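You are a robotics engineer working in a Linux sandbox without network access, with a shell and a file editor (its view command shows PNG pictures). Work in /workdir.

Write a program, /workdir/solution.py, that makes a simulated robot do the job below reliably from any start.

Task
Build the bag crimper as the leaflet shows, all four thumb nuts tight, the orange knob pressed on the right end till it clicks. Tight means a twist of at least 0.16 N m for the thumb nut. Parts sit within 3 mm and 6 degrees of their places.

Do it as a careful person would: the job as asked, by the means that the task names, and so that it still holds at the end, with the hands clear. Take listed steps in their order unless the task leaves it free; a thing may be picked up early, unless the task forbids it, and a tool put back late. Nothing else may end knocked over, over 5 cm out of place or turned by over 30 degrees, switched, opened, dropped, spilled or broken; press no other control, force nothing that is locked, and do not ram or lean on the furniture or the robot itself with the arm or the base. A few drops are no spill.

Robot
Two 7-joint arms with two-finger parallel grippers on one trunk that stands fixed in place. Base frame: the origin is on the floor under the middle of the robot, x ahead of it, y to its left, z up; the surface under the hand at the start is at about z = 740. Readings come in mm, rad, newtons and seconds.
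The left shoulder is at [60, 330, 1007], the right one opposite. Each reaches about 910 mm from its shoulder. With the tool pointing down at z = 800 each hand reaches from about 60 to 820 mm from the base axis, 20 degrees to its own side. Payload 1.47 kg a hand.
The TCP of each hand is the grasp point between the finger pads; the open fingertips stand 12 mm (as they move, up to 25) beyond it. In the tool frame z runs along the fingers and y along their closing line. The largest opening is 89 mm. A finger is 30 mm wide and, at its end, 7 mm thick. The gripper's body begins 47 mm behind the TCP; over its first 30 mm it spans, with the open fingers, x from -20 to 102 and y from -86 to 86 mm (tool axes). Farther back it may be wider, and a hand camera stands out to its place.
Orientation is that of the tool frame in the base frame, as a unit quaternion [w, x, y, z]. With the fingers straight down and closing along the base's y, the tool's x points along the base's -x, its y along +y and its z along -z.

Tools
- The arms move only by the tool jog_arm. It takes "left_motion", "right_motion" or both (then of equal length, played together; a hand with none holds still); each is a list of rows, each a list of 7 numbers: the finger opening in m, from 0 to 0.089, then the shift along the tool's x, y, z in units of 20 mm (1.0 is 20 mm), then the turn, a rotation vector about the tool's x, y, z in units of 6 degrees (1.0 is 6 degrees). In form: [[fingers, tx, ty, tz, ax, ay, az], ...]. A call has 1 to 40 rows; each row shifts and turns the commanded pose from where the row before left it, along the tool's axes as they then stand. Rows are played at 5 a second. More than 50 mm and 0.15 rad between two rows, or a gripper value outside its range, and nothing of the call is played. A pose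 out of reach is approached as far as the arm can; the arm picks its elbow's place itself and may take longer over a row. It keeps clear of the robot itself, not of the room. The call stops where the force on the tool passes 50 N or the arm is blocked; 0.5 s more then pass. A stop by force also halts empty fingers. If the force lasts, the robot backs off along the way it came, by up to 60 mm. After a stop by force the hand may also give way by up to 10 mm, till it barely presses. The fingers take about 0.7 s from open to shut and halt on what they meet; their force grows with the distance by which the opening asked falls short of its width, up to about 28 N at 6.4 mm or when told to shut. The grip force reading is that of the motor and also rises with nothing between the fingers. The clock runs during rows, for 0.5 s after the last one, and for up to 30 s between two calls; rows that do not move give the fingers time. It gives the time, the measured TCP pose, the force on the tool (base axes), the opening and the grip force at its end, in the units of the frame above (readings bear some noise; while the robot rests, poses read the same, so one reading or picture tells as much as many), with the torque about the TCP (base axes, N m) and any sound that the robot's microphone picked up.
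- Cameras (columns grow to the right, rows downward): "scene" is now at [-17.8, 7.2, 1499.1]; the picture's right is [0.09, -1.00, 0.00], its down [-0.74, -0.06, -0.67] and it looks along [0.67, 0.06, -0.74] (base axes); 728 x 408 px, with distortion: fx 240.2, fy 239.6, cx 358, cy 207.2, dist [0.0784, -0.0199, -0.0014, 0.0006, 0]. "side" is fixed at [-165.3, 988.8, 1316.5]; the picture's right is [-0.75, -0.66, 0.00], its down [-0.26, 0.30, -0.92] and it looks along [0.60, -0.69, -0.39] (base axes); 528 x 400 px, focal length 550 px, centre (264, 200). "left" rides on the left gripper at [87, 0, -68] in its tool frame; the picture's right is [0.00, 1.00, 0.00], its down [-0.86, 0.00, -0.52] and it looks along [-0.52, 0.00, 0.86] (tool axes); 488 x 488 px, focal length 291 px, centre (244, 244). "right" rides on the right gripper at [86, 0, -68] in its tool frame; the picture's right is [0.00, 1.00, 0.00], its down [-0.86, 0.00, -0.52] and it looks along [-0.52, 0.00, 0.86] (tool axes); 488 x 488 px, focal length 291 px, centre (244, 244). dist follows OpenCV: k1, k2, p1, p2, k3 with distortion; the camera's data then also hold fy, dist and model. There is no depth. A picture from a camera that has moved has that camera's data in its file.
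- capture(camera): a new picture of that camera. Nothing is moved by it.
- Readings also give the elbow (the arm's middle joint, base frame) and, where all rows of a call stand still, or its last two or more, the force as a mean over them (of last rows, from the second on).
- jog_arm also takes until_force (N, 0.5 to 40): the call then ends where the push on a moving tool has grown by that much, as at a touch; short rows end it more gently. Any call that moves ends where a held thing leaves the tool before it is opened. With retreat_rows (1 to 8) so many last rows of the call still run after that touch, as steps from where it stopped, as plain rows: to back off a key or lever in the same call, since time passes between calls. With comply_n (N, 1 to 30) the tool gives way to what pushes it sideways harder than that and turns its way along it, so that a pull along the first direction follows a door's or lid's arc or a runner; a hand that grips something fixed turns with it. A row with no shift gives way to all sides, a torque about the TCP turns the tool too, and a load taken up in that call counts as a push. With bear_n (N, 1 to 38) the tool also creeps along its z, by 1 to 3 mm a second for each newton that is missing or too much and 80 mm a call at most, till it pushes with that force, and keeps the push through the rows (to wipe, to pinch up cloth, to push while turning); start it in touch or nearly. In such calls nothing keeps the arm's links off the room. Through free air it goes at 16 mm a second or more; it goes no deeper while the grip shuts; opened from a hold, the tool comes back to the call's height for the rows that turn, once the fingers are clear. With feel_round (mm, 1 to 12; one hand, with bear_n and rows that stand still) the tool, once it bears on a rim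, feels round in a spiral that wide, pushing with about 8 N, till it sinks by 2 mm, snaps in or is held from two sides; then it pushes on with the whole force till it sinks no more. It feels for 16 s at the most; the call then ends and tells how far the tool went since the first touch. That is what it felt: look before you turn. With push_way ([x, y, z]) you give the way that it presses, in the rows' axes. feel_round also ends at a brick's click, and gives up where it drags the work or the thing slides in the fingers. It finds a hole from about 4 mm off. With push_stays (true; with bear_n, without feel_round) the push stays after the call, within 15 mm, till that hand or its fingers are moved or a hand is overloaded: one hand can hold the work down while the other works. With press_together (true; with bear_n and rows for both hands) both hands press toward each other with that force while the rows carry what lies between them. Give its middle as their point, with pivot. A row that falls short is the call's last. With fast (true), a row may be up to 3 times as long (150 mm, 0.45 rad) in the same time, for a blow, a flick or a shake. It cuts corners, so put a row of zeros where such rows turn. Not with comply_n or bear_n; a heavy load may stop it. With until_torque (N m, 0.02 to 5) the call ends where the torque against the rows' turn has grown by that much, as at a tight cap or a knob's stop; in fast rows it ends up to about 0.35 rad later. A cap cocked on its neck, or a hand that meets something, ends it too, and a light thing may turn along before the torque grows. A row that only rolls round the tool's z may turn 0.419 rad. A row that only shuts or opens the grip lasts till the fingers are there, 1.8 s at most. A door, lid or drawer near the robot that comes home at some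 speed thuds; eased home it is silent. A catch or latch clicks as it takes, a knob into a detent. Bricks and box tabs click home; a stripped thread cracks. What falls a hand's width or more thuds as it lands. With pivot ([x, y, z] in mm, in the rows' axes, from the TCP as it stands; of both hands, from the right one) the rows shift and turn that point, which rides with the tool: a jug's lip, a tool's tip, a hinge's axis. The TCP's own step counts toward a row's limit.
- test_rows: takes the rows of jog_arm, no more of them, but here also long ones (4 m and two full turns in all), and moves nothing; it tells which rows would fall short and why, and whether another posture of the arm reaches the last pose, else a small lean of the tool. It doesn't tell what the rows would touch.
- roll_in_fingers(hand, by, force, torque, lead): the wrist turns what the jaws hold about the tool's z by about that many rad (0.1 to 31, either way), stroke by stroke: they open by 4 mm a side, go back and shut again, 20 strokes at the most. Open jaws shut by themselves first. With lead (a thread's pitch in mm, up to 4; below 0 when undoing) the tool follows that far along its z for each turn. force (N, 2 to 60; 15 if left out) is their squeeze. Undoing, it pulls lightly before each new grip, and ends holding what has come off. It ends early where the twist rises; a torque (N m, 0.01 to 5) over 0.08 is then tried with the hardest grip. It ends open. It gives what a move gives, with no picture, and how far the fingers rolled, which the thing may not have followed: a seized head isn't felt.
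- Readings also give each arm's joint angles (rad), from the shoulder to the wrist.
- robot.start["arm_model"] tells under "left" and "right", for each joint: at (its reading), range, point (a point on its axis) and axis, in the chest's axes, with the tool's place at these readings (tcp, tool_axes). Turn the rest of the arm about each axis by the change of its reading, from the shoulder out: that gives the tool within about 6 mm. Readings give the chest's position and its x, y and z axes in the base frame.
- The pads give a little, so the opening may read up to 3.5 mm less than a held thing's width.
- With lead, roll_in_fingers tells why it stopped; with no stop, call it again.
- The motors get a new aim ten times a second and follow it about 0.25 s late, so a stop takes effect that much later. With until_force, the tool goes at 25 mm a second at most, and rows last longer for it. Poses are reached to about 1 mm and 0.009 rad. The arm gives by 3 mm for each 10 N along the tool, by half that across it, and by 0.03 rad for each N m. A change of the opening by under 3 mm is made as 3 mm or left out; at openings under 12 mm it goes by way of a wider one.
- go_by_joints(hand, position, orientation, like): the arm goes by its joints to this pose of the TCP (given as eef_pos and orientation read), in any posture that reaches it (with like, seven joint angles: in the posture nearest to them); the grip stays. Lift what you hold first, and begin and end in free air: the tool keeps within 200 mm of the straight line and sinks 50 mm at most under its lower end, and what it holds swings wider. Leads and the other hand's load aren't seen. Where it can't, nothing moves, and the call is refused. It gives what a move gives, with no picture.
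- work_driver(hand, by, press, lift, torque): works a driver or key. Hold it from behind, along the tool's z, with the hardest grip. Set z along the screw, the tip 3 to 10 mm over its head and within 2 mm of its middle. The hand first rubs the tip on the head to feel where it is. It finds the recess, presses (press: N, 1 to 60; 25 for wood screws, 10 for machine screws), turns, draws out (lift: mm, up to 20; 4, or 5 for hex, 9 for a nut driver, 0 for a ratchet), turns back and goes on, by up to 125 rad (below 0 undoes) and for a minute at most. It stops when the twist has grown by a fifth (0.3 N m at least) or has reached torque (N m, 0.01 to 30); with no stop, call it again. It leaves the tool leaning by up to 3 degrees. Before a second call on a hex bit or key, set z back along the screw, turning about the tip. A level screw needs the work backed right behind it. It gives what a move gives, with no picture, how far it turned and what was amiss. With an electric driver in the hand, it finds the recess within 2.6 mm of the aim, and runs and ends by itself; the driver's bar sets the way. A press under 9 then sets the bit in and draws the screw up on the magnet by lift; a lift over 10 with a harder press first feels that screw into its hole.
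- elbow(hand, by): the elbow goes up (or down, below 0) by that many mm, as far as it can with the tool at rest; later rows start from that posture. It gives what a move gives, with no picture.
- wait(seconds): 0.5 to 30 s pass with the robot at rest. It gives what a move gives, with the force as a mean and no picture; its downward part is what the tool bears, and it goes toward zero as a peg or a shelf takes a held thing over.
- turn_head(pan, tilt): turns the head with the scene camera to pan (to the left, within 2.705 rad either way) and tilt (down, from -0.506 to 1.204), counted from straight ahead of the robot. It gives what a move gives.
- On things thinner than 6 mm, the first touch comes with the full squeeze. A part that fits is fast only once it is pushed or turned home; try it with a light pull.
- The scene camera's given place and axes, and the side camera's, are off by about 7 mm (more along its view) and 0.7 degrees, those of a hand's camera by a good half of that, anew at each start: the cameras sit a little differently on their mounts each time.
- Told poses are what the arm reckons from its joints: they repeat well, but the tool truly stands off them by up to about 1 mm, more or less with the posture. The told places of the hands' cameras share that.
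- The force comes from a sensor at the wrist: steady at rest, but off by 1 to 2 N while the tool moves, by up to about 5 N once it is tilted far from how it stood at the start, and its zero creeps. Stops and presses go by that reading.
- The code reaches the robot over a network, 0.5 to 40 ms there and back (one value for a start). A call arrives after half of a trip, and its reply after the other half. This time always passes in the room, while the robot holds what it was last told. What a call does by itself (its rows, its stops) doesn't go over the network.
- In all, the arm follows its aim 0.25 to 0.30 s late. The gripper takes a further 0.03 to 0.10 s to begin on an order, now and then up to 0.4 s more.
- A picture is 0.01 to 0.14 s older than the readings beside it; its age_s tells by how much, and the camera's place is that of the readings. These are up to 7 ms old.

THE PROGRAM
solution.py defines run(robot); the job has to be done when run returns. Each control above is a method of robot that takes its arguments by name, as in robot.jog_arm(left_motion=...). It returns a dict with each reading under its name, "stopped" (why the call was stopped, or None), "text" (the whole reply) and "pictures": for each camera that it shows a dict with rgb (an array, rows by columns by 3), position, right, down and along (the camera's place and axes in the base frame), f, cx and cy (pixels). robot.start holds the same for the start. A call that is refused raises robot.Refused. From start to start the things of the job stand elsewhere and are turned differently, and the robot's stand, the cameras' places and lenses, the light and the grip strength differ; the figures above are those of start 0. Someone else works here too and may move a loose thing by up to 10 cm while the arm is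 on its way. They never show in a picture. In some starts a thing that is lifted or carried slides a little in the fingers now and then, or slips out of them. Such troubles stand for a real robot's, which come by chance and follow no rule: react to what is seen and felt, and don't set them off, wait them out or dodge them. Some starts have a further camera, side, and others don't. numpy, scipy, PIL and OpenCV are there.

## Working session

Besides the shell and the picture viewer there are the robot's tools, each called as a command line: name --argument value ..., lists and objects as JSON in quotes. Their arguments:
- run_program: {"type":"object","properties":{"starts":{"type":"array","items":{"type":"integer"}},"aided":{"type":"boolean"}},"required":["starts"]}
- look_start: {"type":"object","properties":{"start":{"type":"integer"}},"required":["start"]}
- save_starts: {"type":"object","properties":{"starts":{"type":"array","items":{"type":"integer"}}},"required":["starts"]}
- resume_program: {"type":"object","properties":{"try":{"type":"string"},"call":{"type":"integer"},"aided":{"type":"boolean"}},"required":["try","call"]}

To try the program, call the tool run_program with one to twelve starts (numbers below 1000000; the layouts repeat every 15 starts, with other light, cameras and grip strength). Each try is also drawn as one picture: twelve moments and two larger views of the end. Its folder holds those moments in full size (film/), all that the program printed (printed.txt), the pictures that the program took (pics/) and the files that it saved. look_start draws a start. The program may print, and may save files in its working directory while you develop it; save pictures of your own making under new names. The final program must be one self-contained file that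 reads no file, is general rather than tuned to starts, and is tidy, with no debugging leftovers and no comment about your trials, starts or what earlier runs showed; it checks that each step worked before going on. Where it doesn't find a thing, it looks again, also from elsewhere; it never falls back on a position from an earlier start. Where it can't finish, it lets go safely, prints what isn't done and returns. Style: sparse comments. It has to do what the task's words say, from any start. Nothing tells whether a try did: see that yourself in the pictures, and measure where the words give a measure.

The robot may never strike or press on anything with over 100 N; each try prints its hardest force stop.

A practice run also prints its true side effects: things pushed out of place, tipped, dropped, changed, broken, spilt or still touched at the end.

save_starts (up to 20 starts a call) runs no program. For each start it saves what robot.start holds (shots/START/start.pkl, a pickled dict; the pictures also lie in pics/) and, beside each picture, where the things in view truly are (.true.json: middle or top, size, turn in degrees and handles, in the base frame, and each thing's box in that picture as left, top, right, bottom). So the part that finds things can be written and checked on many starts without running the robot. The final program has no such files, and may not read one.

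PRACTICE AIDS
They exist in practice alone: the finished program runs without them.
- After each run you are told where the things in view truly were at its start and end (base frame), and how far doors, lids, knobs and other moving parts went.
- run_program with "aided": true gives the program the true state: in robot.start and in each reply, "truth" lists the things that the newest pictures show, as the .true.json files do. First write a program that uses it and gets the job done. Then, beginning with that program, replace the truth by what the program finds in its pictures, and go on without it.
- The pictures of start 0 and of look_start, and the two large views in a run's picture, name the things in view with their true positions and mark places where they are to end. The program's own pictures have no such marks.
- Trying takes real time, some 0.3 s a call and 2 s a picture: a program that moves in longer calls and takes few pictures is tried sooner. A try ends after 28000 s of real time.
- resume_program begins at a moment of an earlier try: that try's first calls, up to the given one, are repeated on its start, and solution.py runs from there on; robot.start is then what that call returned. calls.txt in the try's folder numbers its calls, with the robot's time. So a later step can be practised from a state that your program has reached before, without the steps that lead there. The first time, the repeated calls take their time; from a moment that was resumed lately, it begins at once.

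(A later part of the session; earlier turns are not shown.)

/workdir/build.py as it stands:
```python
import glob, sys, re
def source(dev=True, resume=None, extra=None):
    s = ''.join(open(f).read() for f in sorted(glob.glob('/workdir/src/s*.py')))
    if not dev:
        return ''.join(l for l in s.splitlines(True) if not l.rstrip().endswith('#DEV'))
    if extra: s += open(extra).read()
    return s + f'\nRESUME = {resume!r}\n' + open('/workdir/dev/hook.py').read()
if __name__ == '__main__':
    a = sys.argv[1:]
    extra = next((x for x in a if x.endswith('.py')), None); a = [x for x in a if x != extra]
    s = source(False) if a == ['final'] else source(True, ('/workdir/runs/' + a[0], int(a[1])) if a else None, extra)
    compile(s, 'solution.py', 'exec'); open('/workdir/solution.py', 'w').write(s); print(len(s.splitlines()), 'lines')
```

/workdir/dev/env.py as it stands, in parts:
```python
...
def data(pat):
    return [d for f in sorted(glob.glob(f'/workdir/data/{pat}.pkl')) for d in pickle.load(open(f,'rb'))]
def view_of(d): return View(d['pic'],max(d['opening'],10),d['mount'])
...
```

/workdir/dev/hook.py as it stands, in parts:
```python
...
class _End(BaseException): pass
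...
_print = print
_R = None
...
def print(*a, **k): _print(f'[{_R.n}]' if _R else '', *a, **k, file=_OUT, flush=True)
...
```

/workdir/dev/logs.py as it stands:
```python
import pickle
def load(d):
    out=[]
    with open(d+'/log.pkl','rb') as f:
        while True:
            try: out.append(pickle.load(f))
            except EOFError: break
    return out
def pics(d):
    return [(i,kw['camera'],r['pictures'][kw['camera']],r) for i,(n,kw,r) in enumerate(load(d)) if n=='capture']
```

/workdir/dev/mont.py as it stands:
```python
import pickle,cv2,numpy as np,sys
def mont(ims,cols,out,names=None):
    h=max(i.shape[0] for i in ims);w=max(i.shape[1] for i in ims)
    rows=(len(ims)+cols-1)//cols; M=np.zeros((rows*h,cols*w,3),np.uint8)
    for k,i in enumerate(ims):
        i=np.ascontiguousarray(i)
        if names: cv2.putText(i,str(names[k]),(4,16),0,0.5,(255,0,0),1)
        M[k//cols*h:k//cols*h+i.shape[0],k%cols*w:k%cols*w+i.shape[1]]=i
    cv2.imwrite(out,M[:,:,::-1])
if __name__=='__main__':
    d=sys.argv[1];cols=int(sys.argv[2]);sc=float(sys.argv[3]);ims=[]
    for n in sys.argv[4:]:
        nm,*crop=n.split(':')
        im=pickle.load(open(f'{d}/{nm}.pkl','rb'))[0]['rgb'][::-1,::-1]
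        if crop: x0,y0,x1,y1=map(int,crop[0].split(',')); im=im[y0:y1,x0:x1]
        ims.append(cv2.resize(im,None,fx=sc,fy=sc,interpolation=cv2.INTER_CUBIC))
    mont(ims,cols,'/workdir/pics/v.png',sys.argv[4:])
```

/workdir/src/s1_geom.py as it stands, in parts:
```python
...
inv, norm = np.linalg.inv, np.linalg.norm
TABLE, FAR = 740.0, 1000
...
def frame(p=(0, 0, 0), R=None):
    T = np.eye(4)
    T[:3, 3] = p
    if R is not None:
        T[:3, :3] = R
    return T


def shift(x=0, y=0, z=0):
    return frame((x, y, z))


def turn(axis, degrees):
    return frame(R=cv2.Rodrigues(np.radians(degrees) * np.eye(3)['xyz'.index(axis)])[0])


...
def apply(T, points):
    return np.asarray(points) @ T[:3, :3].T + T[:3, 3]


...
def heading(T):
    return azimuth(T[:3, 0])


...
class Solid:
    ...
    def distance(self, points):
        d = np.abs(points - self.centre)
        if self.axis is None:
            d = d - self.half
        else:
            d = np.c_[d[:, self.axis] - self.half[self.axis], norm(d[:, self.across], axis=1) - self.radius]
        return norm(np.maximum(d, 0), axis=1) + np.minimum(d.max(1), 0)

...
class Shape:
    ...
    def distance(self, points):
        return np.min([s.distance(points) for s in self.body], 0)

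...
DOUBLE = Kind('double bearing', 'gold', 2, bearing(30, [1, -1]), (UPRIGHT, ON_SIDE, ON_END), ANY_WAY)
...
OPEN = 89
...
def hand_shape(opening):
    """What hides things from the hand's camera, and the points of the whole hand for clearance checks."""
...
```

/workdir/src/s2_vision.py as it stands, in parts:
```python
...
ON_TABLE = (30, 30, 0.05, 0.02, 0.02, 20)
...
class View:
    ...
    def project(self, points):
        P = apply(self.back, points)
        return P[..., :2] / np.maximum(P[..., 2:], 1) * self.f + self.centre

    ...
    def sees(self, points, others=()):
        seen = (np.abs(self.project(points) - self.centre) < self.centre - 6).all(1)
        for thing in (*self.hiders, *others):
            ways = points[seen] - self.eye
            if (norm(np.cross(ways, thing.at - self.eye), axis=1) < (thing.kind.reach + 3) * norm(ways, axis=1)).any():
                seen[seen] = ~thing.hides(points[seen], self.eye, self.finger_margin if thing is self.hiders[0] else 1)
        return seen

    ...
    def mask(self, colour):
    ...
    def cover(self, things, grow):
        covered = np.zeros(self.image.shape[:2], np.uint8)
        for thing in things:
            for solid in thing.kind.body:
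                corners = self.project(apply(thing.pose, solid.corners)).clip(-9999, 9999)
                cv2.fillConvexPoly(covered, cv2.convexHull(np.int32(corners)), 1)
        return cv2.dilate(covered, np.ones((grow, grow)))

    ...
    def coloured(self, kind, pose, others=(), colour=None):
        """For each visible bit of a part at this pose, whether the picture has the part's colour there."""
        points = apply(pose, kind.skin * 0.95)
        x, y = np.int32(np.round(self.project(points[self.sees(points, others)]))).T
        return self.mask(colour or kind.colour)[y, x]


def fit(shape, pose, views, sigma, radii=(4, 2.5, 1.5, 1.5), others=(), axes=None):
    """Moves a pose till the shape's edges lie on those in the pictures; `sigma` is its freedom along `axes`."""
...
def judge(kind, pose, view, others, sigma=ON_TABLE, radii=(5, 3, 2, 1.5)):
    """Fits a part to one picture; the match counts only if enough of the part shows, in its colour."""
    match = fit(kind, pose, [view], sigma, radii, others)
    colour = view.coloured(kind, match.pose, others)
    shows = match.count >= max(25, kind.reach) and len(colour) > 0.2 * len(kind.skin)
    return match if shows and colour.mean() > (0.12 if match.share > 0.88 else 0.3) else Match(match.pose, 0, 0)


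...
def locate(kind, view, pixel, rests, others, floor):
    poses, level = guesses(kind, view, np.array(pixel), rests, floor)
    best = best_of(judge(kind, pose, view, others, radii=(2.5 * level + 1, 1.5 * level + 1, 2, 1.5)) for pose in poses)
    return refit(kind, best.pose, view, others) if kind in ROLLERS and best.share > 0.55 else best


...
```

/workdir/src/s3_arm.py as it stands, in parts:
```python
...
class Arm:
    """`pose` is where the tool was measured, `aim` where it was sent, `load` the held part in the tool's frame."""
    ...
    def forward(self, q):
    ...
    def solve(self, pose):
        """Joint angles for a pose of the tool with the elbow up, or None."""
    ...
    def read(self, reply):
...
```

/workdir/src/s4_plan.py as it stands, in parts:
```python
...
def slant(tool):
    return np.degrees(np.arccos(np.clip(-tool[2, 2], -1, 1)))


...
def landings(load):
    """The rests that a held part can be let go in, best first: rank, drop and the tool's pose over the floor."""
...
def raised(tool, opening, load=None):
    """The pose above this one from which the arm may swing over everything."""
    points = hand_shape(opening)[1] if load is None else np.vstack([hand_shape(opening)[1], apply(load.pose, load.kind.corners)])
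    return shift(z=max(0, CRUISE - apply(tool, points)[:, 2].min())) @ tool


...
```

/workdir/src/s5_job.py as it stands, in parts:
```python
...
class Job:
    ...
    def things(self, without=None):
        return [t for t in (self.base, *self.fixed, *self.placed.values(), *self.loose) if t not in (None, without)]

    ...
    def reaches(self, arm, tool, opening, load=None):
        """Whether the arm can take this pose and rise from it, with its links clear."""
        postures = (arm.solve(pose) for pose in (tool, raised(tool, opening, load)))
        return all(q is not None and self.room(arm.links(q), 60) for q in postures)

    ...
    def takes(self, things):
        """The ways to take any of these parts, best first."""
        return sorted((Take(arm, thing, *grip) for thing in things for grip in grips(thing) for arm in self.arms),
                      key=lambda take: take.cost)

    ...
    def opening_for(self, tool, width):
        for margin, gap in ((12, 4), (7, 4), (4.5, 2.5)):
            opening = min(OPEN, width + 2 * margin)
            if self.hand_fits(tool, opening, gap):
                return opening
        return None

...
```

```bash
cd /workdir && for s in 16 17 18 21 22 23 24 25 27 29; do echo "== $s"; grep -A200 -m1 "SLOT knob" runs/018_start$s/dev.txt | grep -E "take|touch|felt|pressed|click|set down" | sed -E 's/^\[[0-9]+\] +//; s/t: [0-9.]+ \| //; s/the right tool went since the first touch//; s/ +/ /g' | cut -c1-95 | tr '\n' ';' | cut -c1-900; echo; done; grep -h -E "twists" runs/018*/dev.txt | sed -E 's/^\[[0-9]+\] +twists//; s/ +/ /g' | tr '\n' ';'; echo; grep -h -B0 "the torque grew" runs/018*/dev.txt | awk '{printf "%s ", $3}'
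```

```text
== 16
take right knob [ 393. -176. 752.] slant 30 open 64.4 load [ 6.5 0. 19. ];touch [ 6.6 -0.8 -0.3] [-2. 0.7 0. ] ;pressed [ 5.8 -0.7 -0. ] [-2.1 -1.1 2.9] ;pressed [ 2.8 -0.8 -0.2] [-1.4 -1.3 2.8] ;pressed [ 0.9 -0.7 -0.1] [-1.9 -3.1 3.3] ;pressed [ 0.5 -0.6 -0.2] [-2.1 -4.9 3.7] ;pressed [-0.4 -0.5 -0.1] [-1.9 -7.6 4.2] ;pressed [-0.5 -0.4 -0.1] [ -1.2 -10.8 4.8] ;pressed [-0.6 -0.5 -0.1] [ -0.7 -13.3 4.6] ;pressed [-0.6 -0.5 -0.2] [ -1.4 -17.2 6. ] ;pressed [-2. -0.5 -0.5] [ -0.8 -17.2 4.2] ;the knob did not click;set down knob [339. 10. 753.] [-0. 0. 1.] slant 27;take right knob [340. 11. 752.] slant 30 open 64.4 load [ 6.5 0. 19. ];touch [ 0.1 -0.5 0.6] [-1.5 0.5 0.6] ;pressed [-0.2 -0.3 0.5] [-0.8 -2.6 0.5] ;pressed [-0.7 -0.1 0.8] [-1.5 -6.2 1.4] ;pressed [-0.8 -0.1 0.8] [-1.2 -8.8 1.4] ;pressed [-1. -0.1 0.8] [ 0.1 -12. 1.9] ;pressed [-1.1 -0.1 0.8] [ 0.3 -14.2 2.2] ;pressed [-1.9 -

== 17
take right knob [ 501. -463. 752.] slant 30 open 64.4 load [ 6.5 -0. 19. ];touch [6.8 0. 0.6] [-2.4 3.4 -0.1] ;pressed [ 6.3 -0. 0.6] [-1.3 1.6 0.3] ;pressed [3.3 0.5 0.7] [-2.1 0.8 1. ] ;pressed [1.3 0.3 0.7] [-2.1 -0.1 1.2] ;pressed [0.8 0.3 0.9] [-1.2 -2.6 1.1] ;pressed [-0. 0.3 0.7] [-0.3 -5. 1.2] ;pressed [-0.1 0.3 0.7] [-2.1 -8.3 2.4] ;pressed [-0.2 0.5 0.7] [ -2.4 -12. 2.9] ;pressed [-0.3 0.5 0.8] [ -2. -14.1 3.2] ;pressed [-2.5 0.8 0. ] [ -2.2 -15.3 2.6] ;the knob did not click;set down knob [342. 10. 753.] [-0. -0. 1.] slant 27;take right knob [341. 9. 752.] slant 30 open 64.4 load [ 6.5 0. 19. ];touch [5. 0.4 0.5] [-1.4 2.6 -2. ] ;pressed [3.3 0. 0.5] [-1.7 1.1 -0.3] ;pressed [0.7 0.2 0.8] [-3. -0.2 0.6] ;pressed [0.4 0.2 0.7] [-2.2 -2.8 0.9] ;pressed [0.4 0.3 0.8] [-2.8 -6.4 1.8] ;pressed [0.3 0.3 0.7] [-2.2 -8.6 2.2] ;pressed [-0. 0.3 0.8] [ -2.6 -11.9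 2.9] ;pressed [-0.2 0.3

== 18
take right knob [ 518. -481. 752.] slant 30 open 64.4 load [ 6.5 -0. 19. ];touch [ 1. -0. 0.5] [-1.9 -2.4 -2.1] ;pressed [-0.4 0.3 -0.1] [-3.3 -4.8 -1.5] ;pressed [-0.7 0.5 -0. ] [-5.5 -8.1 -0.9] ;pressed [-1. 0.7 -0.1] [ -7.8 -12. 0.2] ;pressed [-0.9 0.9 -0.2] [ -9.5 -14.8 1.5] ;pressed [-1.7 0.4 -0.2] [-12.6 -18.9 1. ] snap;

== 21
take right knob [ 476. -466. 752.] slant 30 open 64.4 load [ 6.5 -0. 19. ];touch [ 1. -0.2 0.8] [ 0.8 -2.8 0.2] ;pressed [0.1 0.2 0.8] [ 0.3 -5.3 0.2] ;pressed [-0.2 0.4 0.8] [ 0.7 -8.3 0.3] ;pressed [-0.3 0.5 0.7] [ -0.9 -11.4 1.7] ;pressed [-0.4 0.6 0.7] [ -0.6 -15. 1. ] ;pressed [-1.7 0.4 1. ] [ -1.6 -17.9 2.7] snap;

== 22
take right knob [ 595. -450. 752.] slant 30 open 64.4 load [ 6.5 0. 19. ];touch [0.9 0.4 0.1] [-1.8 -0.3 -2.5] ;pressed [0.4 0.5 0.3] [-0.7 -3.3 -2.5] ;pressed [-0.5 0.1 0.3] [ 0.2 -5.9 -2.8] ;pressed [-0.8 0.2 0.4] [ 0.6 -10.3 -3.2] ;pressed [-0.9 0.7 0.3] [ 0.5 -12.9 -2.3] ;pressed [-1. 0.7 0.5] [ 2. -16.6 -3.6] ;pressed [-2. 0.2 -0.1] [ 0.2 -19.7 -2.7] snap;

== 23
take right knob [ 553. -447. 752.] slant 30 open 64.4 load [ 6.5 0. 19. ];touch [11.8 -0.1 -0.5] [ 0. -1.1 0.4] ;felt [-0.4 0.3 0.6] [-0.4 -1.3 0.1] : [-1.0, 11.7, 0.7] | stopped in row 2 (right hand): it san;pressed [-0.5 0.5 0.4] [-1.3 -5. 1. ] ;pressed [-0.5 0.3 0.3] [-1.3 -8.6 1.6] ;pressed [-0.6 0.4 0.4] [ -2.7 -12.5 2.4] ;pressed [-0.7 0.5 0.4] [ -2.3 -15.9 2.8] ;pressed [-0.8 0.6 0.4] [ -3.3 -18.3 3.2] ;pressed [-3.1 0.7 -0.1] [ -4.4 -19.5 3.1] ;pressed [-6. 0.3 -0.4] [ -4.6 -19.6 3.5] snap;

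== 24
take right knob [ 432. -461. 752.] slant 30 open 64.4 load [ 6.5 0. 19. ];touch [ 1.1 -0.3 0.4] [-0.3 -2. 0.6] ;pressed [-0. -0.3 0.5] [-1.5 -4.3 0.9] ;pressed [-0.3 -0.2 0.5] [-3. -7.6 1.5] ;pressed [-0.5 0. 0.2] [ -5.1 -12. 2.6] ;pressed [-0.7 0.3 0.2] [ -5. -16.1 0.6] ;pressed [-1.5 -0.1 0.2] [ -9. -19.5 4.4] snap;

== 25
take right knob [ 468. -287. 752.] slant 30 open 64.4 load [ 6.5 0. 19. ];touch [0.5 0.5 0.5] [ 0.5 -1.3 0.5] ;pressed [-0. 0.7 0.4] [-0.9 -3.9 1. ] ;pressed [-0.3 0.8 0.3] [-2.5 -7.6 2.2] ;pressed [-0.6 1.1 0.3] [ -5.2 -11.5 3.7] ;pressed [-0.6 1.1 0.4] [ -6.9 -15.7 4.7] ;pressed [-1.6 1.1 0.6] [ -8.8 -18.3 6.3] snap;

== 27
take right knob [ 461. -319. 752.] slant 30 open 64.4 load [ 6.5 0. 19. ];touch [ 1.2 -0.1 0.2] [ 0.1 0.3 -0.8] ;pressed [ 0.7 -0. 0.1] [-0.3 -2.4 -0.2] ;pressed [0.4 0.1 0.2] [-1.8 -6.6 0.8] ;pressed [0.3 0.2 0.2] [-0.7 -8.6 -0.8] ;pressed [0.3 0.9 0.2] [ -0.8 -11.8 -0.6] ;pressed [0.1 1. 0.3] [ -2.8 -15.8 0.8] ;pressed [-0.7 0.5 0.3] [ -2.8 -18.8 3. ] snap;

== 29
take right knob [ 574. -650. 752.] slant 30 open 64.4 load [ 6.5 0. 19. ];touch [ 1.1 -0.7 0.5] [ 2. -3.2 1.8] ;pressed [-0.2 -0.2 0.5] [ 0.6 -5.8 2.4] ;pressed [-0.5 -0.2 0.5] [ 1. -7.7 2.4] ;pressed [-0.6 0.2 0.4] [ 0.1 -11.9 3.3] ;pressed [-0.7 0.4 0.3] [ 0.4 -14.2 1.7] ;pressed [-0.7 0.5 0. ] [ -0.4 -17.8 2.5] ;pressed [-1.8 0.4 0.5] [ -3.2 -20.8 5.6] snap;

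 [0.23 0.28] 0.0 ; [0.1 0.17 0.2 0.27 0.26] 0.0 ; [0.17 0.11 0.01 0.2 0.22 0.27] -0.01 ; [0.27 0.22] 0.0 ; [0.03 0.13 0.18 0.26 0.27] 0.01 ; [0.23 0.29] 0.01 ; [0.13 0.08 0.16 0.21 0.24 0.28] 0.0 ; [0.28 0.28] 0.01 ; [0.1 0.17 0.19 0.27 0.27] -0.01 ; [0.2 0.24 0.3 ] -0.01 ; [0.26 0.28] -0.01 ; [0.26 0.36] -0.02 ; [0.21 0.25 0.27] 0.01 ; [0.29 0.37] 0.01 ; [0.11 0.18 0.21 0.27 0.28] 0.0 ; [0.28 0.41] 0.0 ; [0.29 0.31] 0.0 ; [0.03 0.14 0.2 0.23 0.31] -0.01 ; [0.22 0.23] 0.0 ; [0.19 0.25 0.29] 0.01 ; [0.28 0.23] 0.02 ; [0.2 0.27 0.25] 0.03 ; [0.25 0.3 ] 0.04 ; [0.08 0.12 0.18 0.24 0.29] 0.03 ; [0.21 0.26 0.29] 0.0 ; [0.23 0.28] -0.01 ; [0.28 0.28] 0.01 ; [0.22 0.26] 0.01 ; [0.27 0.29] 0.02 ; [0.25 0.28] 0.03 ; [0.25 0.28] 0.02 ; [0.24 0.26] -0.01 ; [0.08 0.15 0.14 0.24 0.29] 0.01 ; [0.27 0.27] 0.01 ; [0.26 0.29] 0.0 ; [0.08 0.12 0.22 0.24] 0.01 ; [0.29 0.35] -0.01 ; [0.28 0.31] -0.02 ; [0.19 0.26 0.3 ] -0.02 ; [0.29 0.29] -0.02 ; [0.22 0.25] -0.01 ; [0.25 0.3 ] -0.01 ; [0.3 0.27] -0.01 ; [0.28 0.3 ] -0.01 ;
36.5  37.2  35.2  35.1  36.3  37.4  35.1  35.1  35.0  35.6  35.3  35.1  36.2  37.0  35.2  35.0  37.1  37.8  35.1  37.8  35.8  36.7  35.2  34.9  35.6  36.5  35.1  35.1  35.2  36.2  35.0  37.3  35.0  35.2  41.1  36.4  35.9  36.9  35.2  35.0  35.7  36.7  35.1  35.0 
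```

```bash
cd /workdir && cat > /tmp/a.py <<'E'
import sys,glob,pickle,collections
for d in sorted(glob.glob(sys.argv[1])):
    c=collections.Counter(); mx=0
    with open(d+'/log.pkl','rb') as f:
        i=0
        try:
            while 1:
                n,k,r=pickle.load(f)
                if isinstance(r,dict):
                    if 'heard' in r: c[r['heard']+f'@{i}']+=1
                i+=1
        except EOFError: pass
    print(d[5:],list(c))
E
cp /tmp/a.py dev/heard.py; python dev/heard.py 'runs/018*'; sed -n '/^\[444\]/,/^\[760\]/p' runs/018_start22/dev.txt | grep -E "take|set down|found|maybe|lost|stuck| load" | sed -E 's/ +/ /g' | cut -c1-110 | head -50
```

```text
018_start16 ['snap@591']
018_start17 ['snap@606']
018_start18 ['snap@505']
018_start19 []
018_start21 ['snap@527']
018_start22 ['thud@30', 'thud@444', 'thud@753', 'snap@959']
018_start23 ['snap@532']
018_start24 ['thud@40', 'thud@240', 'snap@510']
018_start25 ['snap@557']
018_start26 []
018_start27 ['snap@569']
018_start29 ['snap@637']
[447] maybe thumb nut [544. -55. 745.] 0 [ 0. 0. -1.] 0.77
[458] take left thumb nut [543. -55. 745.] slant 60 open 51.0 load [-13.4 0. 23.5]
[463] load 0.67 0.67 change [ 0.2 -0. -0.2] [ 0. -0.3 0. ] open 27.1
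[463] set down thumb nut [567. -53. 758.] [-0. -1. 0.] slant 30
[473] take right thumb nut [568. -52. 753.] slant 0 open 51.0 load [ 0. 0. 14.8]
[478] load 0.61 0.61 change [-0.6 0. -0.4] [0. 0.2 0. ] open 27.1
[478] set down thumb nut [567. -53. 754.] [-0. -1. 0.] slant 0
[485] take right thumb nut [569. -54. 753.] slant 0 open 51.0 load [ 0. 0. 14.8]
[490] load 0.57 0.57 change [-0.3 0. -0.3] [ 0. -0. 0.] open 28.1
[490] set down thumb nut [567. -53. 754.] [-0. -1. 0.] slant 0
[497] take right thumb nut [567. -52. 753.] slant 0 open 51.0 load [ 0. 0. 14.8]
[502] load 0.6 0.6 change [-0.4 0.1 -0.3] [0. 0.3 0. ] open 26.7
[502] set down thumb nut [567. -53. 754.] [-0. -1. 0.] slant 0
[509] take right thumb nut [566. -52. 753.] slant 0 open 51.0 load [ 0. 0. 14.8]
[514] load 0.66 0.66 change [-0.5 0.1 -0.3] [0. 0.3 0. ] open 26.7
[514] set down thumb nut [567. -53. 754.] [-0. -1. 0.] slant 0
[521] take right thumb nut [567. -52. 753.] slant 0 open 51.0 load [ 0. 0. 14.8]
[526] load 0.59 0.7 change [-1.8 -0. -0.2] [-0. 1.4 -0. ] open 26.7
[526] set down thumb nut [567. -53. 754.] [-0. -1. 0.] slant 1
[536] take right thumb nut [567. -52. 753.] slant 0 open 51.0 load [-0. 0. 14.8]
[541] load 0.6 0.6 change [-0.7 0.1 -0.9] [0. 0.3 0. ] open 26.7
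[541] set down thumb nut [567. -53. 754.] [-0. -1. 0.] slant 0
[548] take right thumb nut [567. -52. 753.] slant 0 open 51.0 load [ 0. 0. 14.8]
[553] load 0.65 0.65 change [-0.5 0. -0.9] [0. 0.3 0. ] open 26.7
[553] set down thumb nut [567. -53. 754.] [-0. -1. 0.] slant 0
[560] take right thumb nut [567. -52. 753.] slant 0 open 51.0 load [ 0. 0. 14.8]
[565] load 0.62 0.62 change [-0.3 0.1 -0.8] [0. 0.4 0. ] open 26.7
[565] set down thumb nut [567. -53. 754.] [-0. -1. 0.] slant 0
[572] take right thumb nut [567. -52. 753.] slant 0 open 51.0 load [ 0. 0. 14.8]
[577] load 0.59 0.59 change [-0.1 0. -0.4] [0. 0.2 0. ] open 26.7
[577] set down thumb nut [567. -53. 754.] [-0. -1. 0.] slant 0
[584] take right thumb nut [567. -52. 753.] slant 0 open 51.0 load [ 0. 0. 14.8]
[589] load 0.66 0.66 change [-0.2 0.1 0. ] [-0. 0.2 -0. ] open 26.7
[589] set down thumb nut [567. -53. 754.] [-0. -1. 0.] slant 0
[596] take right thumb nut [567. -51. 753.] slant 0 open 51.0 load [ 0. 0. 14.8]
[601] load 0.56 0.56 change [-0.4 0. -0.6] [-0. 0.3 -0. ] open 27.1
[601] set down thumb nut [567. -53. 754.] [-0. -1. 0.] slant 0
[611] take right thumb nut [567. -52. 753.] slant 0 open 51.0 load [ 0. 0. 14.8]
[616] load 0.61 0.61 change [-0.8 0. -1. ] [0. 0.2 0. ] open 26.7
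[616] set down thumb nut [567. -53. 754.] [-0. -1. 0.] slant 0
[623] take right thumb nut [566. -52. 753.] slant 0 open 51.0 load [ 0. 0. 14.8]
[628] load 0.62 0.62 change [-0.3 0. -0.2] [-0. 0.3 -0. ] open 26.7
[628] set down thumb nut [567. -53. 754.] [-0. -1. 0.] slant 0
[635] take right thumb nut [566. -53. 753.] slant 0 open 51.0 load [ 0. 0. 14.8]
[640] load 0.6 0.6 change [-0.1 0. -0. ] [-0. 0.2 -0. ] open 26.7
[640] set down thumb nut [567. -53. 754.] [-0. -1. 0.] slant 0
[647] take right thumb nut [567. -52. 753.] slant 0 open 51.0 load [ 0. 0. 14.8]
[652] load 0.61 0.61 change [-0.4 0. -0.7] [0. 0.3 0. ] open 26.7
[652] set down thumb nut [567. -53. 754.] [-0. -1. 0.] slant 0
[659] take right thumb nut [566. -52. 753.] slant 0 open 51.0 load [ 0. 0. 14.8]
```

```bash
cd /workdir && cat dev/replay.py; cat > dev/x9.py <<'E'
_old = Job.shift_aside
def shift_aside(self, things):
    if _R.n > 98:
        for t in self.takes(things):
            if t.arm.name == 'left':
                pts = apply(t.tool, hand_shape(min(OPEN, t.width + 9))[1])
                near = min((o.distance(pts).min().round(1), getattr(o.kind, 'name', 'fixed')) for o in self.things())
                if t.arm.solve(t.tool) is not None:
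                    print(round(t.width), round(heading(t.tool)), round(slant(t.tool)), t.tool[:3, 3].round(), near, round(pts[:, 2].min()), self.opening_for(t.tool, t.width), self.reaches(t.arm, t.tool, t.width, t.load), t.arm.solve(raised(t.tool, t.width, t.load)) is not None, [r[:2] for r in landings(t.load)])
        raise _End()
    _old(self, things)
Job.shift_aside = shift_aside
E
python dev/replay.py 018_start19 dev/x9.py 97:0,0,488,488:1 98:0,0,488,488:1 2>&1 | tail -24 | cut -c1-200
```

```text
"""python dev/replay.py RUN [calls to show as n or n:x0,y0,x1,y1:k ...]"""
import sys; sys.path[:0]=['/workdir','/workdir/dev']
import build, logs, mont as _m
_a=sys.argv[1:]; _extra=next((x for x in _a if x.endswith('.py')),None); _a=[x for x in _a if x!=_extra]
exec(compile(build.source(extra=_extra),'sol','exec'))
_want={int(a.split(':')[0]):a.split(':')[1:] for a in _a[1:]}; _ims={}
def draw(view,things,k=1,box=None):
    im=cv2.resize(np.uint8(view.image),None,fx=k,fy=k,interpolation=cv2.INTER_CUBIC)
    hid=view.hiders
    for t in things+hid[1:]:
        view.hiders=[h for h in hid if h is not t]
        for u in view.outline(t.kind,t.pose,[o for o in things if o is not t])[1]:
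            x,y=np.int32(np.round((u+.5)*k-.5)); im[y:y+2,x:x+2]=(0,255,0) if t in things else (255,255,0)
    view.hiders=hid
    if box: x0,y0,x1,y1=[int(int(v)*k) for v in box.split(',')]; im=im[y0:y1,x0:x1]
    return im
def SHOW(job,view):
    n=getattr(view,'n',_R.n)
    if n in _want:
        o=_want[n]; _ims[n]=draw(view,job.things(),float(o[1]) if len(o)>1 else 1,o[0] if o else None)
class _Robot:
    class Refused(Exception): pass
_L=logs.load('/workdir/runs/'+_a[0])
if _want: _L=_L[:max(_want)+1]
run(_Robot,_L,False)
if _ims: _m.mont(list(_ims.values()),min(3,len(_ims)),'/workdir/pics/v.png',list(_ims))
[66]    pulled right 20 [ 5.3 -5.2  0.3] [-0.12 -0.09 -0.03] 8.2 [-5.2  7.1 -0.3]
[70]    base fit 0.86 488 [660.7 -84.5 740.3] [-0.15  0.13] -69.88
[70]    base [661. -84. 740.] -70 expected 657 -80 -67
[70]  pulls [[85.0, 50.0], [-85.0, 50.0]] [[-135.0, 94.0], [0.0, 0.0]] end [531.87  16.47  -1.31] [] 0
[72]    base fit 0.87 486 [659.8 -84.9 739.5] [-0.04  0.09] -69.84
[76]    pulled right 20 [ 6.8 -5.4 -0.3] [-0.08 -0.2  -0.05] 8.2 [-5.1  7.   0.4]
[80]    base fit 0.86 477 [537.7   9.4 739.7] [-0.04  0.07] -75.83
[80]    base [538.   9. 740.] -76 expected 532 16 -75
[83]  take left lower bearing [444. 318. 755.] slant 0 open 42.0 load [ 0.  0. 20.]
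[89]    load 0.97 0.97 change [-2.5  0.   1.6] [ 0.   0.2 -0.1] open 17.9
[89]    base fit 0.96 415 [540.1  10.4 739.2] [-0.1  -0.19] -76.03
[91]    load 0.96 0.96 change [-0.2 -0.   0.2] [-0.  -0.1 -0. ] open 17.9
[91]    base fit 0.95 316 [540.1  10.8 739.1] [ 0.02 -0.22] -75.95
[91]    off [-0.4 -0.4 -0.1] [ 0.4 -0.3 -0.1] drop 42
[92]    stop stopped in row 8 (left hand): the force on the tool changed by as much [-0.3 -0.4 -0.9] [  0.3   0.3 -20. ]
[92]    caught at 120.3 of 122.0
[93]    felt [-2.  -0.2] 40.6 [ 0.3 -0.1 -0.7] t: 179.3 | the left tool went since the first touch: [-1.2, 0.6, -64.8]
[93]    down [ 0.3 -0.1 -0.7] 40.6
[96]    base fit 0.9 588 [540.3  11.1 739.6] [ 0.07 -0.21] -75.89
[96]    seated 0.99 84 [-0.3 -0.4 -0.3]
[96] SLOT lower bearing at 85, 22
[96]    stuck lower bearing [918. 174. 755.] [-0. -0.  1.] 1
[99] REPLAY END; next capture
[99] END sim 185.7 real 22 cpu 22
```

```bash
cd /workdir && python dev/replay.py 018_start19 dev/x9.py 2>&1 | tail -12 | cut -c1-200; python dev/replay.py 018_start19 99:0,0,488,488:1.5 >/dev/null; ls pics/v.png
```

```text
[91]    base fit 0.95 316 [540.1  10.8 739.1] [ 0.02 -0.22] -75.95
[91]    off [-0.4 -0.4 -0.1] [ 0.4 -0.3 -0.1] drop 42
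[92]    stop stopped in row 8 (left hand): the force on the tool changed by as much [-0.3 -0.4 -0.9] [  0.3   0.3 -20. ]
[92]    caught at 120.3 of 122.0
[93]    felt [-2.  -0.2] 40.6 [ 0.3 -0.1 -0.7] t: 179.3 | the left tool went since the first touch: [-1.2, 0.6, -64.8]
[93]    down [ 0.3 -0.1 -0.7] 40.6
[96]    base fit 0.9 588 [540.3  11.1 739.6] [ 0.07 -0.21] -75.89
[96]    seated 0.99 84 [-0.3 -0.4 -0.3]
[96] SLOT lower bearing at 85, 22
[96]    stuck lower bearing [918. 174. 755.] [-0. -0.  1.] 1
[99] 76 -2 60 [911. 174. 765.] (np.float64(-7.0), 'fixed') 745 None True True [(0, 0), (1, np.float64(9.34008699441344))]
[99] END sim 185.7 real 24 cpu 24
pics/v.png
```

View /workdir/pics/v.png

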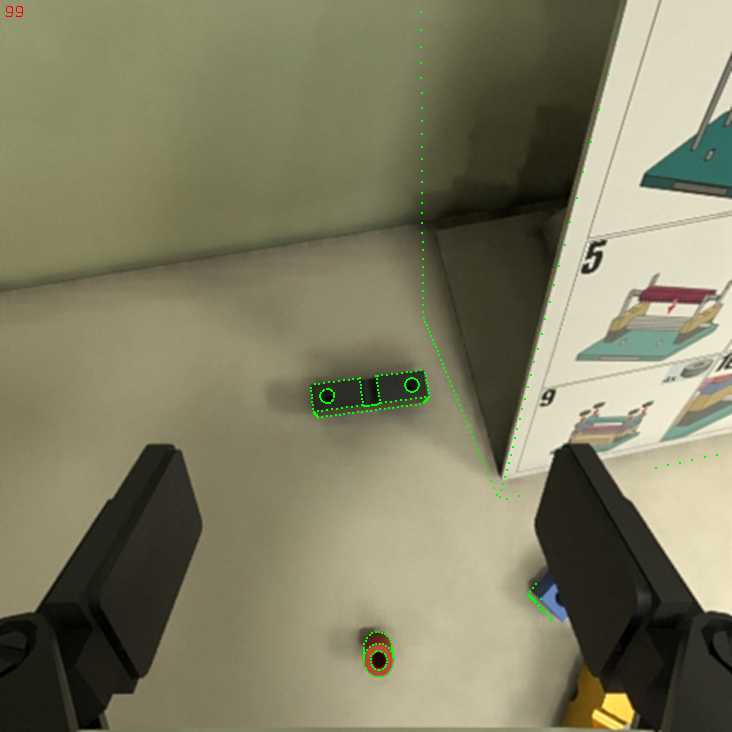

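```bash
cd /workdir && grep -h leaflet runs/018*/dev.txt runs/017*/dev.txt; python - <<'E'
import json,glob
for f in sorted(glob.glob('/workdir/shots/*/pics/*scene*.true.json'))[:1]:
    d=json.load(open(f)); print(f,[x.get('name') for x in (d if isinstance(d,list) else d.get('things',[]))])
E
ls shots | head -30 | tr '\n' ' '
```

```text
[22] leaflet 234 [ 865. -137.  863.] [ 0.87  0.01 -0.49] -212 219
[22] leaflet 193 [ 916. -179.  861.] [ 0.86 -0.04 -0.52] -219 208
[22] leaflet 112 [ 861. -221.  870.] [ 0.85 -0.05 -0.52] -204 224
[22] leaflet 195 [904. -98. 848.] [ 0.86  0.02 -0.51] -228 197
[22] leaflet 225 [860. -77. 869.] [ 0.86 -0.03 -0.52] -206 224
[22] leaflet 102 [ 853. -168.  873.] [ 0.86  0.06 -0.5 ] -219 214
[22] leaflet 117 [ 881. -103.  852.] [ 0.87  0.03 -0.49] -216 207
[22] leaflet 238 [862. -61. 868.] [ 0.87  0.03 -0.49] -215 218
[22] leaflet 172 [ 848. -337.  856.] [ 0.86 -0.09 -0.5 ] -208 227
[22] leaflet 140 [ 870. -157.  864.] [ 0.87 -0.01 -0.5 ] -203 226
[22] leaflet 147 [ 897. -146.  860.] [ 0.86  0.08 -0.5 ] -218 211
[22] leaflet 215 [ 855. -248.  862.] [ 0.87 -0.   -0.5 ] -192 227
[22] leaflet 197 [ 907. -119.  844.] [ 0.87 -0.02 -0.49] -221 216
/workdir/shots/0/pics/000_scene.true.json ['crimper base', 'feed block', 'lower bearing', 'lower bearing', 'double bearing', 'double bearing', 'bearing cover', 'bearing cover', 'long axle roller', 'pink roller', 'spring sleeve', 'spring sleeve', 'spring sleeve', 'spring sleeve', 'crimper bridge', 'thumb nut']
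0 1 10 11 12 13 14 2 3 4 5 6 7 8 9 
```

```bash
cd /workdir && cat > dev/refused.py <<'E'
exec(open('/workdir/dev/env.py').read())
seen=set()
for d in sorted(glob.glob(sys.argv[1])):
    f=open(d+'/log.pkl','rb'); i=0
    try:
        while 1:
            n,k,r=pickle.load(f)
            if i==0:
                class R: start=r
                arms={h:Arm(R,h) for h in('left','right')}
            if isinstance(r,str) and n=='go_by_joints':
                T=frame(k['position'],Rotation.from_quat(np.roll(k['orientation'],-1)).as_matrix()); a=arms[k['hand']]
                key=(d,tuple(T[:3,3].round(-1)))
                if key not in seen:
                    seen.add(key); J=a.forward(np.array(k['like']))[1]; o='left' if k['hand']=='right' else 'right'
                    _print(d[5:],i,k['hand'],'from',np.round(last[k['hand']+'_eef_pos']),np.round(last[k['hand']+'_joint angles'],1),'to',T[:3,3].round(),round(heading(T)),round(slant(T)),np.round(k['like'],1),'wrist',J[5].round(),r[9:40])
            elif isinstance(r,dict) and 'left_eef_pos' in r: last=r
            i+=1
    except EOFError: pass
E
python dev/refused.py 'runs/018*'; python dev/refused.py 'runs/014*'; grep -E "^\[[0-9]+\] [a-z]|SLIP|stuck|lost|maybe|not tight|hidden|not fitted|via mid" runs/018_start26/dev.txt | cut -c1-100 | head -14; sed -n '/^\[17[0-9]\]/,/^\[200\]/p' runs/018_start16/dev.txt | grep -v "base fit" | cut -c1-120 | head -24;  sed -n '/^\[17[0-9]\]/,/^\[245\]/p' runs/018_start29/dev.txt | grep -v -E "base fit|long end" | cut -c1-120 | head -14
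```

```text
018_start22 464 left from [540. -41. 954.] [ 0.4  0.2  0.1  2.1  1.6  0.7 -2.1] to [583. -36. 954.] 45 30 [0.4 0.8 0.1 1.  0.4 1.6 1.2] wrist [ 602.   82. 1183.] it found no way there; nothing 
018_start24 102 left from [314. -38. 950.] [ 0.1 -0.3  1.1  2.9  0.3 -0.6  0.2] to [331. -55. 948.] -45 31 [0.9 0.5 0.  1.4 0.1 1.8 0.1] wrist [ 384.  -94. 1197.] it found no way there; nothing 
018_start26 693 right from [ 330. -460. 1017.] [-0.5 -0.6  0.   2.4  0.   1.3 -0.5] to [329. -16. 954.] 30 60 [-0.1 -0.9  1.   3.  -0.5 -0.4  1.2] wrist [ 167. -191. 1054.] it found no way there; nothing 
[9] mount [-0.9 -0.8 -7.3] [ 0.01 -0.07 -0.21]
[18] mount [-1.2 -0.8  5.8] [0.01 0.11 0.31]
[18] table [ 195. -100.  740.] [560. 470. 740.] [ 560. -730.  740.]
[22] leaflet 140 [ 870. -157.  864.] [ 0.87 -0.01 -0.5 ] -203 226
[90] the lower bearing is not between the pads
[94]    lost lower bearing [755.  12. 755.] 0
[140]    lost double bearing [489. 328. 755.] 0
[157]    lost double bearing [490. 329. 755.] 0
[179]    lost double bearing [490. 329. 755.] 0
[199]    lost double bearing [490. 329. 755.] 0
[219]    lost double bearing [490. 328. 755.] 0
[239]    lost double bearing [490. 328. 755.] 0
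[259]    lost double bearing [490. 329. 755.] 0
[259] the double bearing could not be picked up
[170]    seated 0.97 115 [ 0.3  0.6 12.4]
[174]    seated 0.88 153 [0.7 0.1 6.2]
[177]    seated 0.91 128 [ 0.7 -0.1  9.4]
[180]    seated 0.94 139 [-0.1  0.5 13.4]
[180] the double bearing at 85, 22 does not sit right
[183] SLOT double bearing at 85, 22
[185]  take right double bearing [577. -58. 816.] slant 0 open 42.0 load [-0.  -0.  20.3]
[190]    load 0.92 0.92 change [-0.8 -0.2  0.9] [-0.  -0.9  0. ] open 17.9
[190]  set down double bearing [ 628. -170.  755.] [0. 0. 1.] slant 2
[193]    stop stopped in row 8 (right hand): the force on the tool changed by as muc [-0.2 -0.3 -1.9] [-0.8 -0.3 -2.7]
[197]  take right double bearing [ 630. -170.  755.] slant 0 open 42.0 load [ 0.  0. 20.]
[203]    load 0.95 0.95 change [-0.4  0.1  0.4] [ 0.  -0.1 -0.1] open 17.9
[205]    load 0.96 0.96 change [-0.  -0.   0.1] [0.  0.1 0. ] open 17.9
[205]    off [-0.3 -0.4  1.1] [-0.3 -0.  -0.1] drop 12
[208]    down [ 0.  -0.3 -2.6] 12.4
[211]    seated 0.98 97 [ 0.2 -0.4 -0.9]
[211] SLOT pink roller at 0, 22
[215]  take right pink roller [ 609. -367.  764.] slant 0 open 53.5 load [ 0.  -0.  14.7]
[221]    load 0.87 0.87 change [ 0.   0.  -0.1] [0.  0.3 0. ] open 28.8
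[223]    load 0.83 0.83 change [ 0.   0.  -0.7] [ 0. -0.  0.] open 28.8
[223]    off [ 0.5 -0.5 -1.2] [-0.7  0.2  0. ] drop 0
[224]    stop stopped in row 15 (right hand): the force on the tool changed by as mu [ 0.4 -0.3 -2.3] [-0.  -0.4 -4.1]
[224]    down [ 0.4 -0.3 -2.3] 0.9
[225]    load 0.88 0.88 change [-0.  -0.  -0.4] [ 0.  -0.3 -0. ] open 28.8
[172]    load 0.82 0.82 change [ 0.2 -0.   2. ] [-0.  -0.6 -0.1] open 17.9
[174]    load 0.93 0.93 change [-0.4 -0.   0.4] [ 0.  -0.1 -0.1] open 17.9
[174]    off [ 0.7 -0.6  0.7] [-0.2 -0.  -0.2] drop 12
[175]    stop stopped in row 16 (left hand): the force on the tool changed by as muc [ 0.1 -0.4 -2.6] [-0.1 -0.5 -3.2]
[175]    caught at 74.7 of 92.0
[176]    felt [-7.   1.8] 2.4 [ 0.1  0.  -0.3] t: 338.0 | the left tool went since the first touch: [-7.0, 1.9, -6.1] | 
[176]    down [ 0.1  0.  -0.3] 2.4
[179]    seated 0.99 101 [ 0.2 -0.2 -1. ]
[179] SLOT double bearing at 85, 22
[234] no double bearing was found
[237] SLOT double bearing at 85, 22
[255]    found double bearing [ 763. -173.  755.] 89 [ 0. -0.  1.] 0.86
[257]  take right double bearing [ 766. -175.  755.] slant 30 open 89 load [-2.5  0.  11.1]
[262]    load 0.91 0.91 change [-0.6 -0.   1.8] [-0.   0.1 -0. ] open 75.9
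```

```bash
cd /workdir && for s in 16 17 18 19 21 22 23 24 25 26 27 29; do python dev/mkdata.py 018_start$s >/dev/null 2>&1 & if (( s % 2 )); then wait; fi; done; wait; cat dev/mkdata.py; ls data | grep 018 | wc -l; cat > /tmp/a.py <<'E'
exec(open('/workdir/dev/env.py').read())
ims=[]
for run,P,ns in (('018_start26',shift(490,328,755)@turn('z',138+90),(140,)),('018_start29',shift(765,-174,755)@turn('z',89),range(180,256))):
    k=0
    for d in data(run):
        if d['n'] not in ns: continue
        v=view_of(d); px=v.project(P[:3,3])
        if not v.sees(P[None,:3,3])[0]: continue
        m=fit(DOUBLE,P,[v],ON_TABLE,(5,3,2,1.5)); col=v.coloured(DOUBLE,m.pose)
        _print(run,d['n'],px.round(),round(norm(v.eye-P[:3,3])),round(m.share,2),m.count,col.mean().round(2),len(col)/len(DOUBLE.skin))
        if k<3:
            x,y=np.int32(px).clip(70,418); im=np.uint8(v.image)[y-70:y+70,x-70:x+70]; mk=np.uint8(v.mask('gold')[y-70:y+70,x-70:x+70,None]*255).repeat(3,2)
            ims.append(cv2.resize(np.vstack([im,mk]),None,fx=2,fy=2))
        k+=1
cv2.imwrite('pics/v.png',np.hstack(ims)[...,::-1])
E
python /tmp/a.py
```

```text
"""python dev/mkdata.py RUN: replays with the run's own solution.py, saves the state at each look"""
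import sys,pickle,io,contextlib; sys.path[:0]=['/workdir','/workdir/dev']
import logs
name=sys.argv[1]
exec(compile(open(f'/workdir/runs/{name}/solution.py').read(),'sol','exec'))
D=[]; _J=[]
_i=Job.__init__
def _init(s,r): _J.append(s); _i(s,r)
Job.__init__=_init
_l=Arm.look
def _look(arm):
    job=_J[0]; v=_l(arm)
    D.append(dict(n=_R.n,arm=arm.name,opening=arm.opening,mount=arm.mount,load=arm.load and (arm.load.kind.name,arm.load.pose.copy()),
      base=job.base and job.base.pose.copy(),placed=[str(s) for s in job.placed],loose=[(t.kind.name,t.pose.copy()) for t in job.loose]))
    return v
Arm.look=_look
class _Robot:
    class Refused(Exception): pass
L=logs.load('/workdir/runs/'+name)
with contextlib.redirect_stdout(io.StringIO()): run(_Robot,L,False)
for d in D: d['pic']=L[d['n']][2]['pictures'][d['arm']]; d['truth']=L[d['n']][2].get('truth'); d['run']=name
pickle.dump(D,open(f'/workdir/data/{name}.pkl','wb')); print(name,len(D))
12
018_start26 140 [246. 178.] 283 0.96 154 0.09 1.0
018_start29 186 [454. 189.] 462 0.8 149 0.83 0.9083333333333333
018_start29 196 [222. 190.] 373 0.94 177 0.82 1.0
018_start29 214 [319. 211.] 378 0.94 192 0.85 1.0
018_start29 216 [106. 136.] 441 0.93 192 0.68 1.0
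018_start29 223 [346. 149.] 421 0.81 192 0.78 1.0
018_start29 232 [128. 225.] 389 0.93 192 0.8 1.0
018_start29 244 [454. 188.] 461 0.86 148 0.87 0.9041666666666667
018_start29 253 [222. 191.] 374 0.92 177 0.83 1.0
```

View /workdir/pics/v.png

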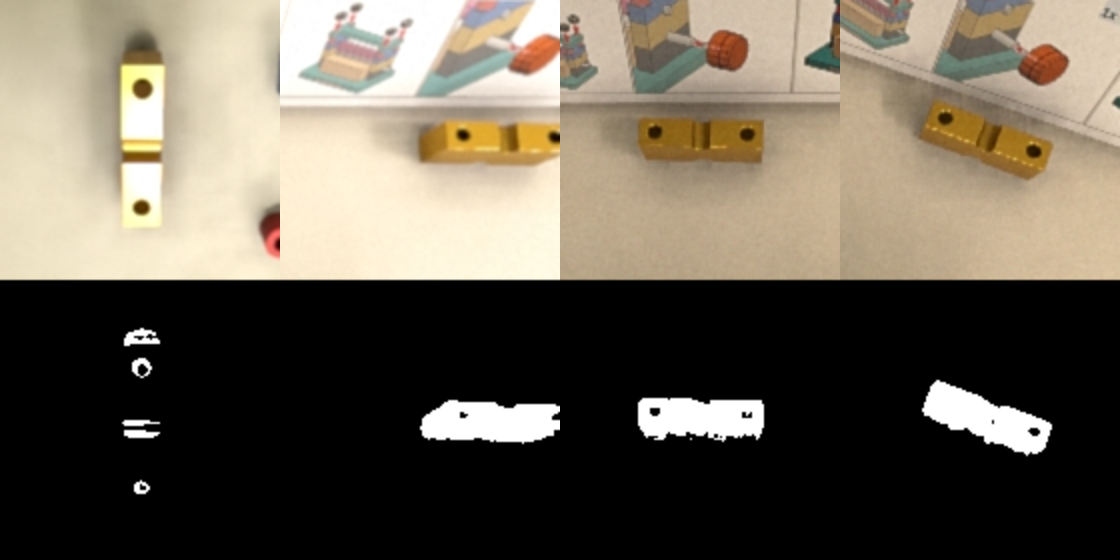

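```bash
cd /workdir && cat > dev/x9.py <<'E'
_d = detect
def detect(kind, views, known, rests, within, wanted, floor=TABLE):
    if kind is DOUBLE and 195 < _R.n < 200 and floor == TABLE:
        P = shift(765, -174, 755) @ turn('z', 89)
        for v in views:
            if v.sees(P[None, :3, 3])[0]:
                x, y = np.int32(v.project(P[:3, 3]))
                print('px', x, y, [getattr(t.kind, 'name', 'leaf') for t in known if v.cover([t], 9)[y, x]], judge(kind, P, v, known)[1:], locate(kind, v, (x, y), rests, known, TABLE)[1:])
                t = known[1]; print(apply(v.back @ t.pose, t.kind.corners).round().tolist())
        raise _End()
    return _d(kind, views, known, rests, within, wanted, floor)
E
python dev/replay.py 018_start29 dev/x9.py 2>&1 | tail -5 | cut -c1-400
```

```text
[198] px 453 188 ['leaf'] (np.float64(0.7986577181208053), 149) (np.float64(0.8053691275167785), 149)
[198] [[533.0, -79.0, 389.0], [534.0, -332.0, 73.0], [114.0, -81.0, 389.0], [115.0, -334.0, 73.0], [534.0, -239.0, 517.0], [535.0, -491.0, 200.0], [115.0, -241.0, 517.0], [116.0, -494.0, 200.0]]
[198] px 222 190 [] (np.float64(0.9378531073446328), 177) (np.float64(0.9491525423728814), 177)
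[198] [[239.0, -77.0, 386.0], [239.0, -331.0, 70.0], [-180.0, -78.0, 386.0], [-180.0, -331.0, 70.0], [239.0, -236.0, 513.0], [239.0, -490.0, 197.0], [-180.0, -237.0, 513.0], [-180.0, -490.0, 198.0]]
[198] END sim 362.0 real 33 cpu 33
```

```bash
cd /workdir && cat > /tmp/a.py <<'E'
exec(open('/workdir/dev/env.py').read())
rows=[]
for d in sorted(glob.glob('runs/018*')):
    f=open(d+'/log.pkl','rb'); i=0
    try:
        while 1:
            n,k,r=pickle.load(f)
            if i==0:
                class R: start=r
                arms={h:Arm(R,h) for h in('left','right')}
            if isinstance(r,dict) and n=='go_by_joints':
                a=arms[k['hand']]; q=np.array(r[k['hand']+'_joint angles']); J=a.forward(q)[1]
                rows.append([*q,*np.array(k['like']),J[5][0],J[5][1]*a.side,J[5][2]])
            i+=1
    except EOFError: pass
rows=np.array(rows); _p=_print
_p(len(rows),arms['left'].limits.round(2)); _p(rows[:,:7].min(0),rows[:,:7].max(0))
_p(np.sort(rows[:,10])[-30:].round(2)); _p('dev',np.sort(np.abs(rows[:,:7]-rows[:,7:14]).max(1))[-10:].round(2))
_p(rows[np.argsort(rows[:,14])[:8],14:].round().tolist()); 
c=rows[rows[:,15]<120]; _p(c[np.argsort(c[:,14])[:8],14:].round().tolist())
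E
python /tmp/a.py; grep -E "take|set down" runs/018_start26/dev.txt | grep knob | head -3; grep -h "take .* knob" runs/018*/dev.txt | awk '{print $3,$(NF-7),$(NF-6)}' | sort | uniq -c | sort -rn | head -5
```

```text
1171 [[-2.93 -1.9  -2.93  0.45 -2.93 -1.54 -2.93]
 [ 2.93  1.94  2.93  3.04  2.93  2.99  2.93]]
[-1.262 -1.094 -0.443  0.443 -2.311 -0.702 -2.386] [1.218 1.138 1.422 2.934 1.614 2.046 2.634]
[2.79 2.79 2.79 2.79 2.83 2.84 2.86 2.87 2.87 2.87 2.87 2.87 2.87 2.87 2.87 2.87 2.87 2.87 2.87 2.87 2.87 2.87 2.87 2.87 2.87 2.87 2.87 2.87 2.87 2.94]
dev [0.25 0.25 0.25 0.25 0.25 0.25 0.26 0.29 0.3  0.34]
[[148.0, 150.0, 1005.0], [172.0, 355.0, 1191.0], [173.0, 355.0, 1192.0], [173.0, 355.0, 1191.0], [173.0, 354.0, 1191.0], [173.0, 356.0, 1192.0], [173.0, 356.0, 1193.0], [173.0, 355.0, 1192.0]]
[[231.0, -151.0, 1196.0], [267.0, 99.0, 1196.0], [280.0, 51.0, 1200.0], [283.0, 51.0, 1196.0], [307.0, 66.0, 1207.0], [307.0, 65.0, 1197.0], [309.0, 72.0, 1198.0], [312.0, 39.0, 1199.0]]
[676]  take right knob [ 531. -483.  752.] slant 60 open 64.4 load [-8.2  0.  19. ]
[691]  set down knob [339. -10. 752.] [-0.  0.  1.] slant 60
[696]  set down knob [339. -10. 752.] [-0. -0.  1.] slant 60
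     12 right open 64.4
      1 right 60 open
```

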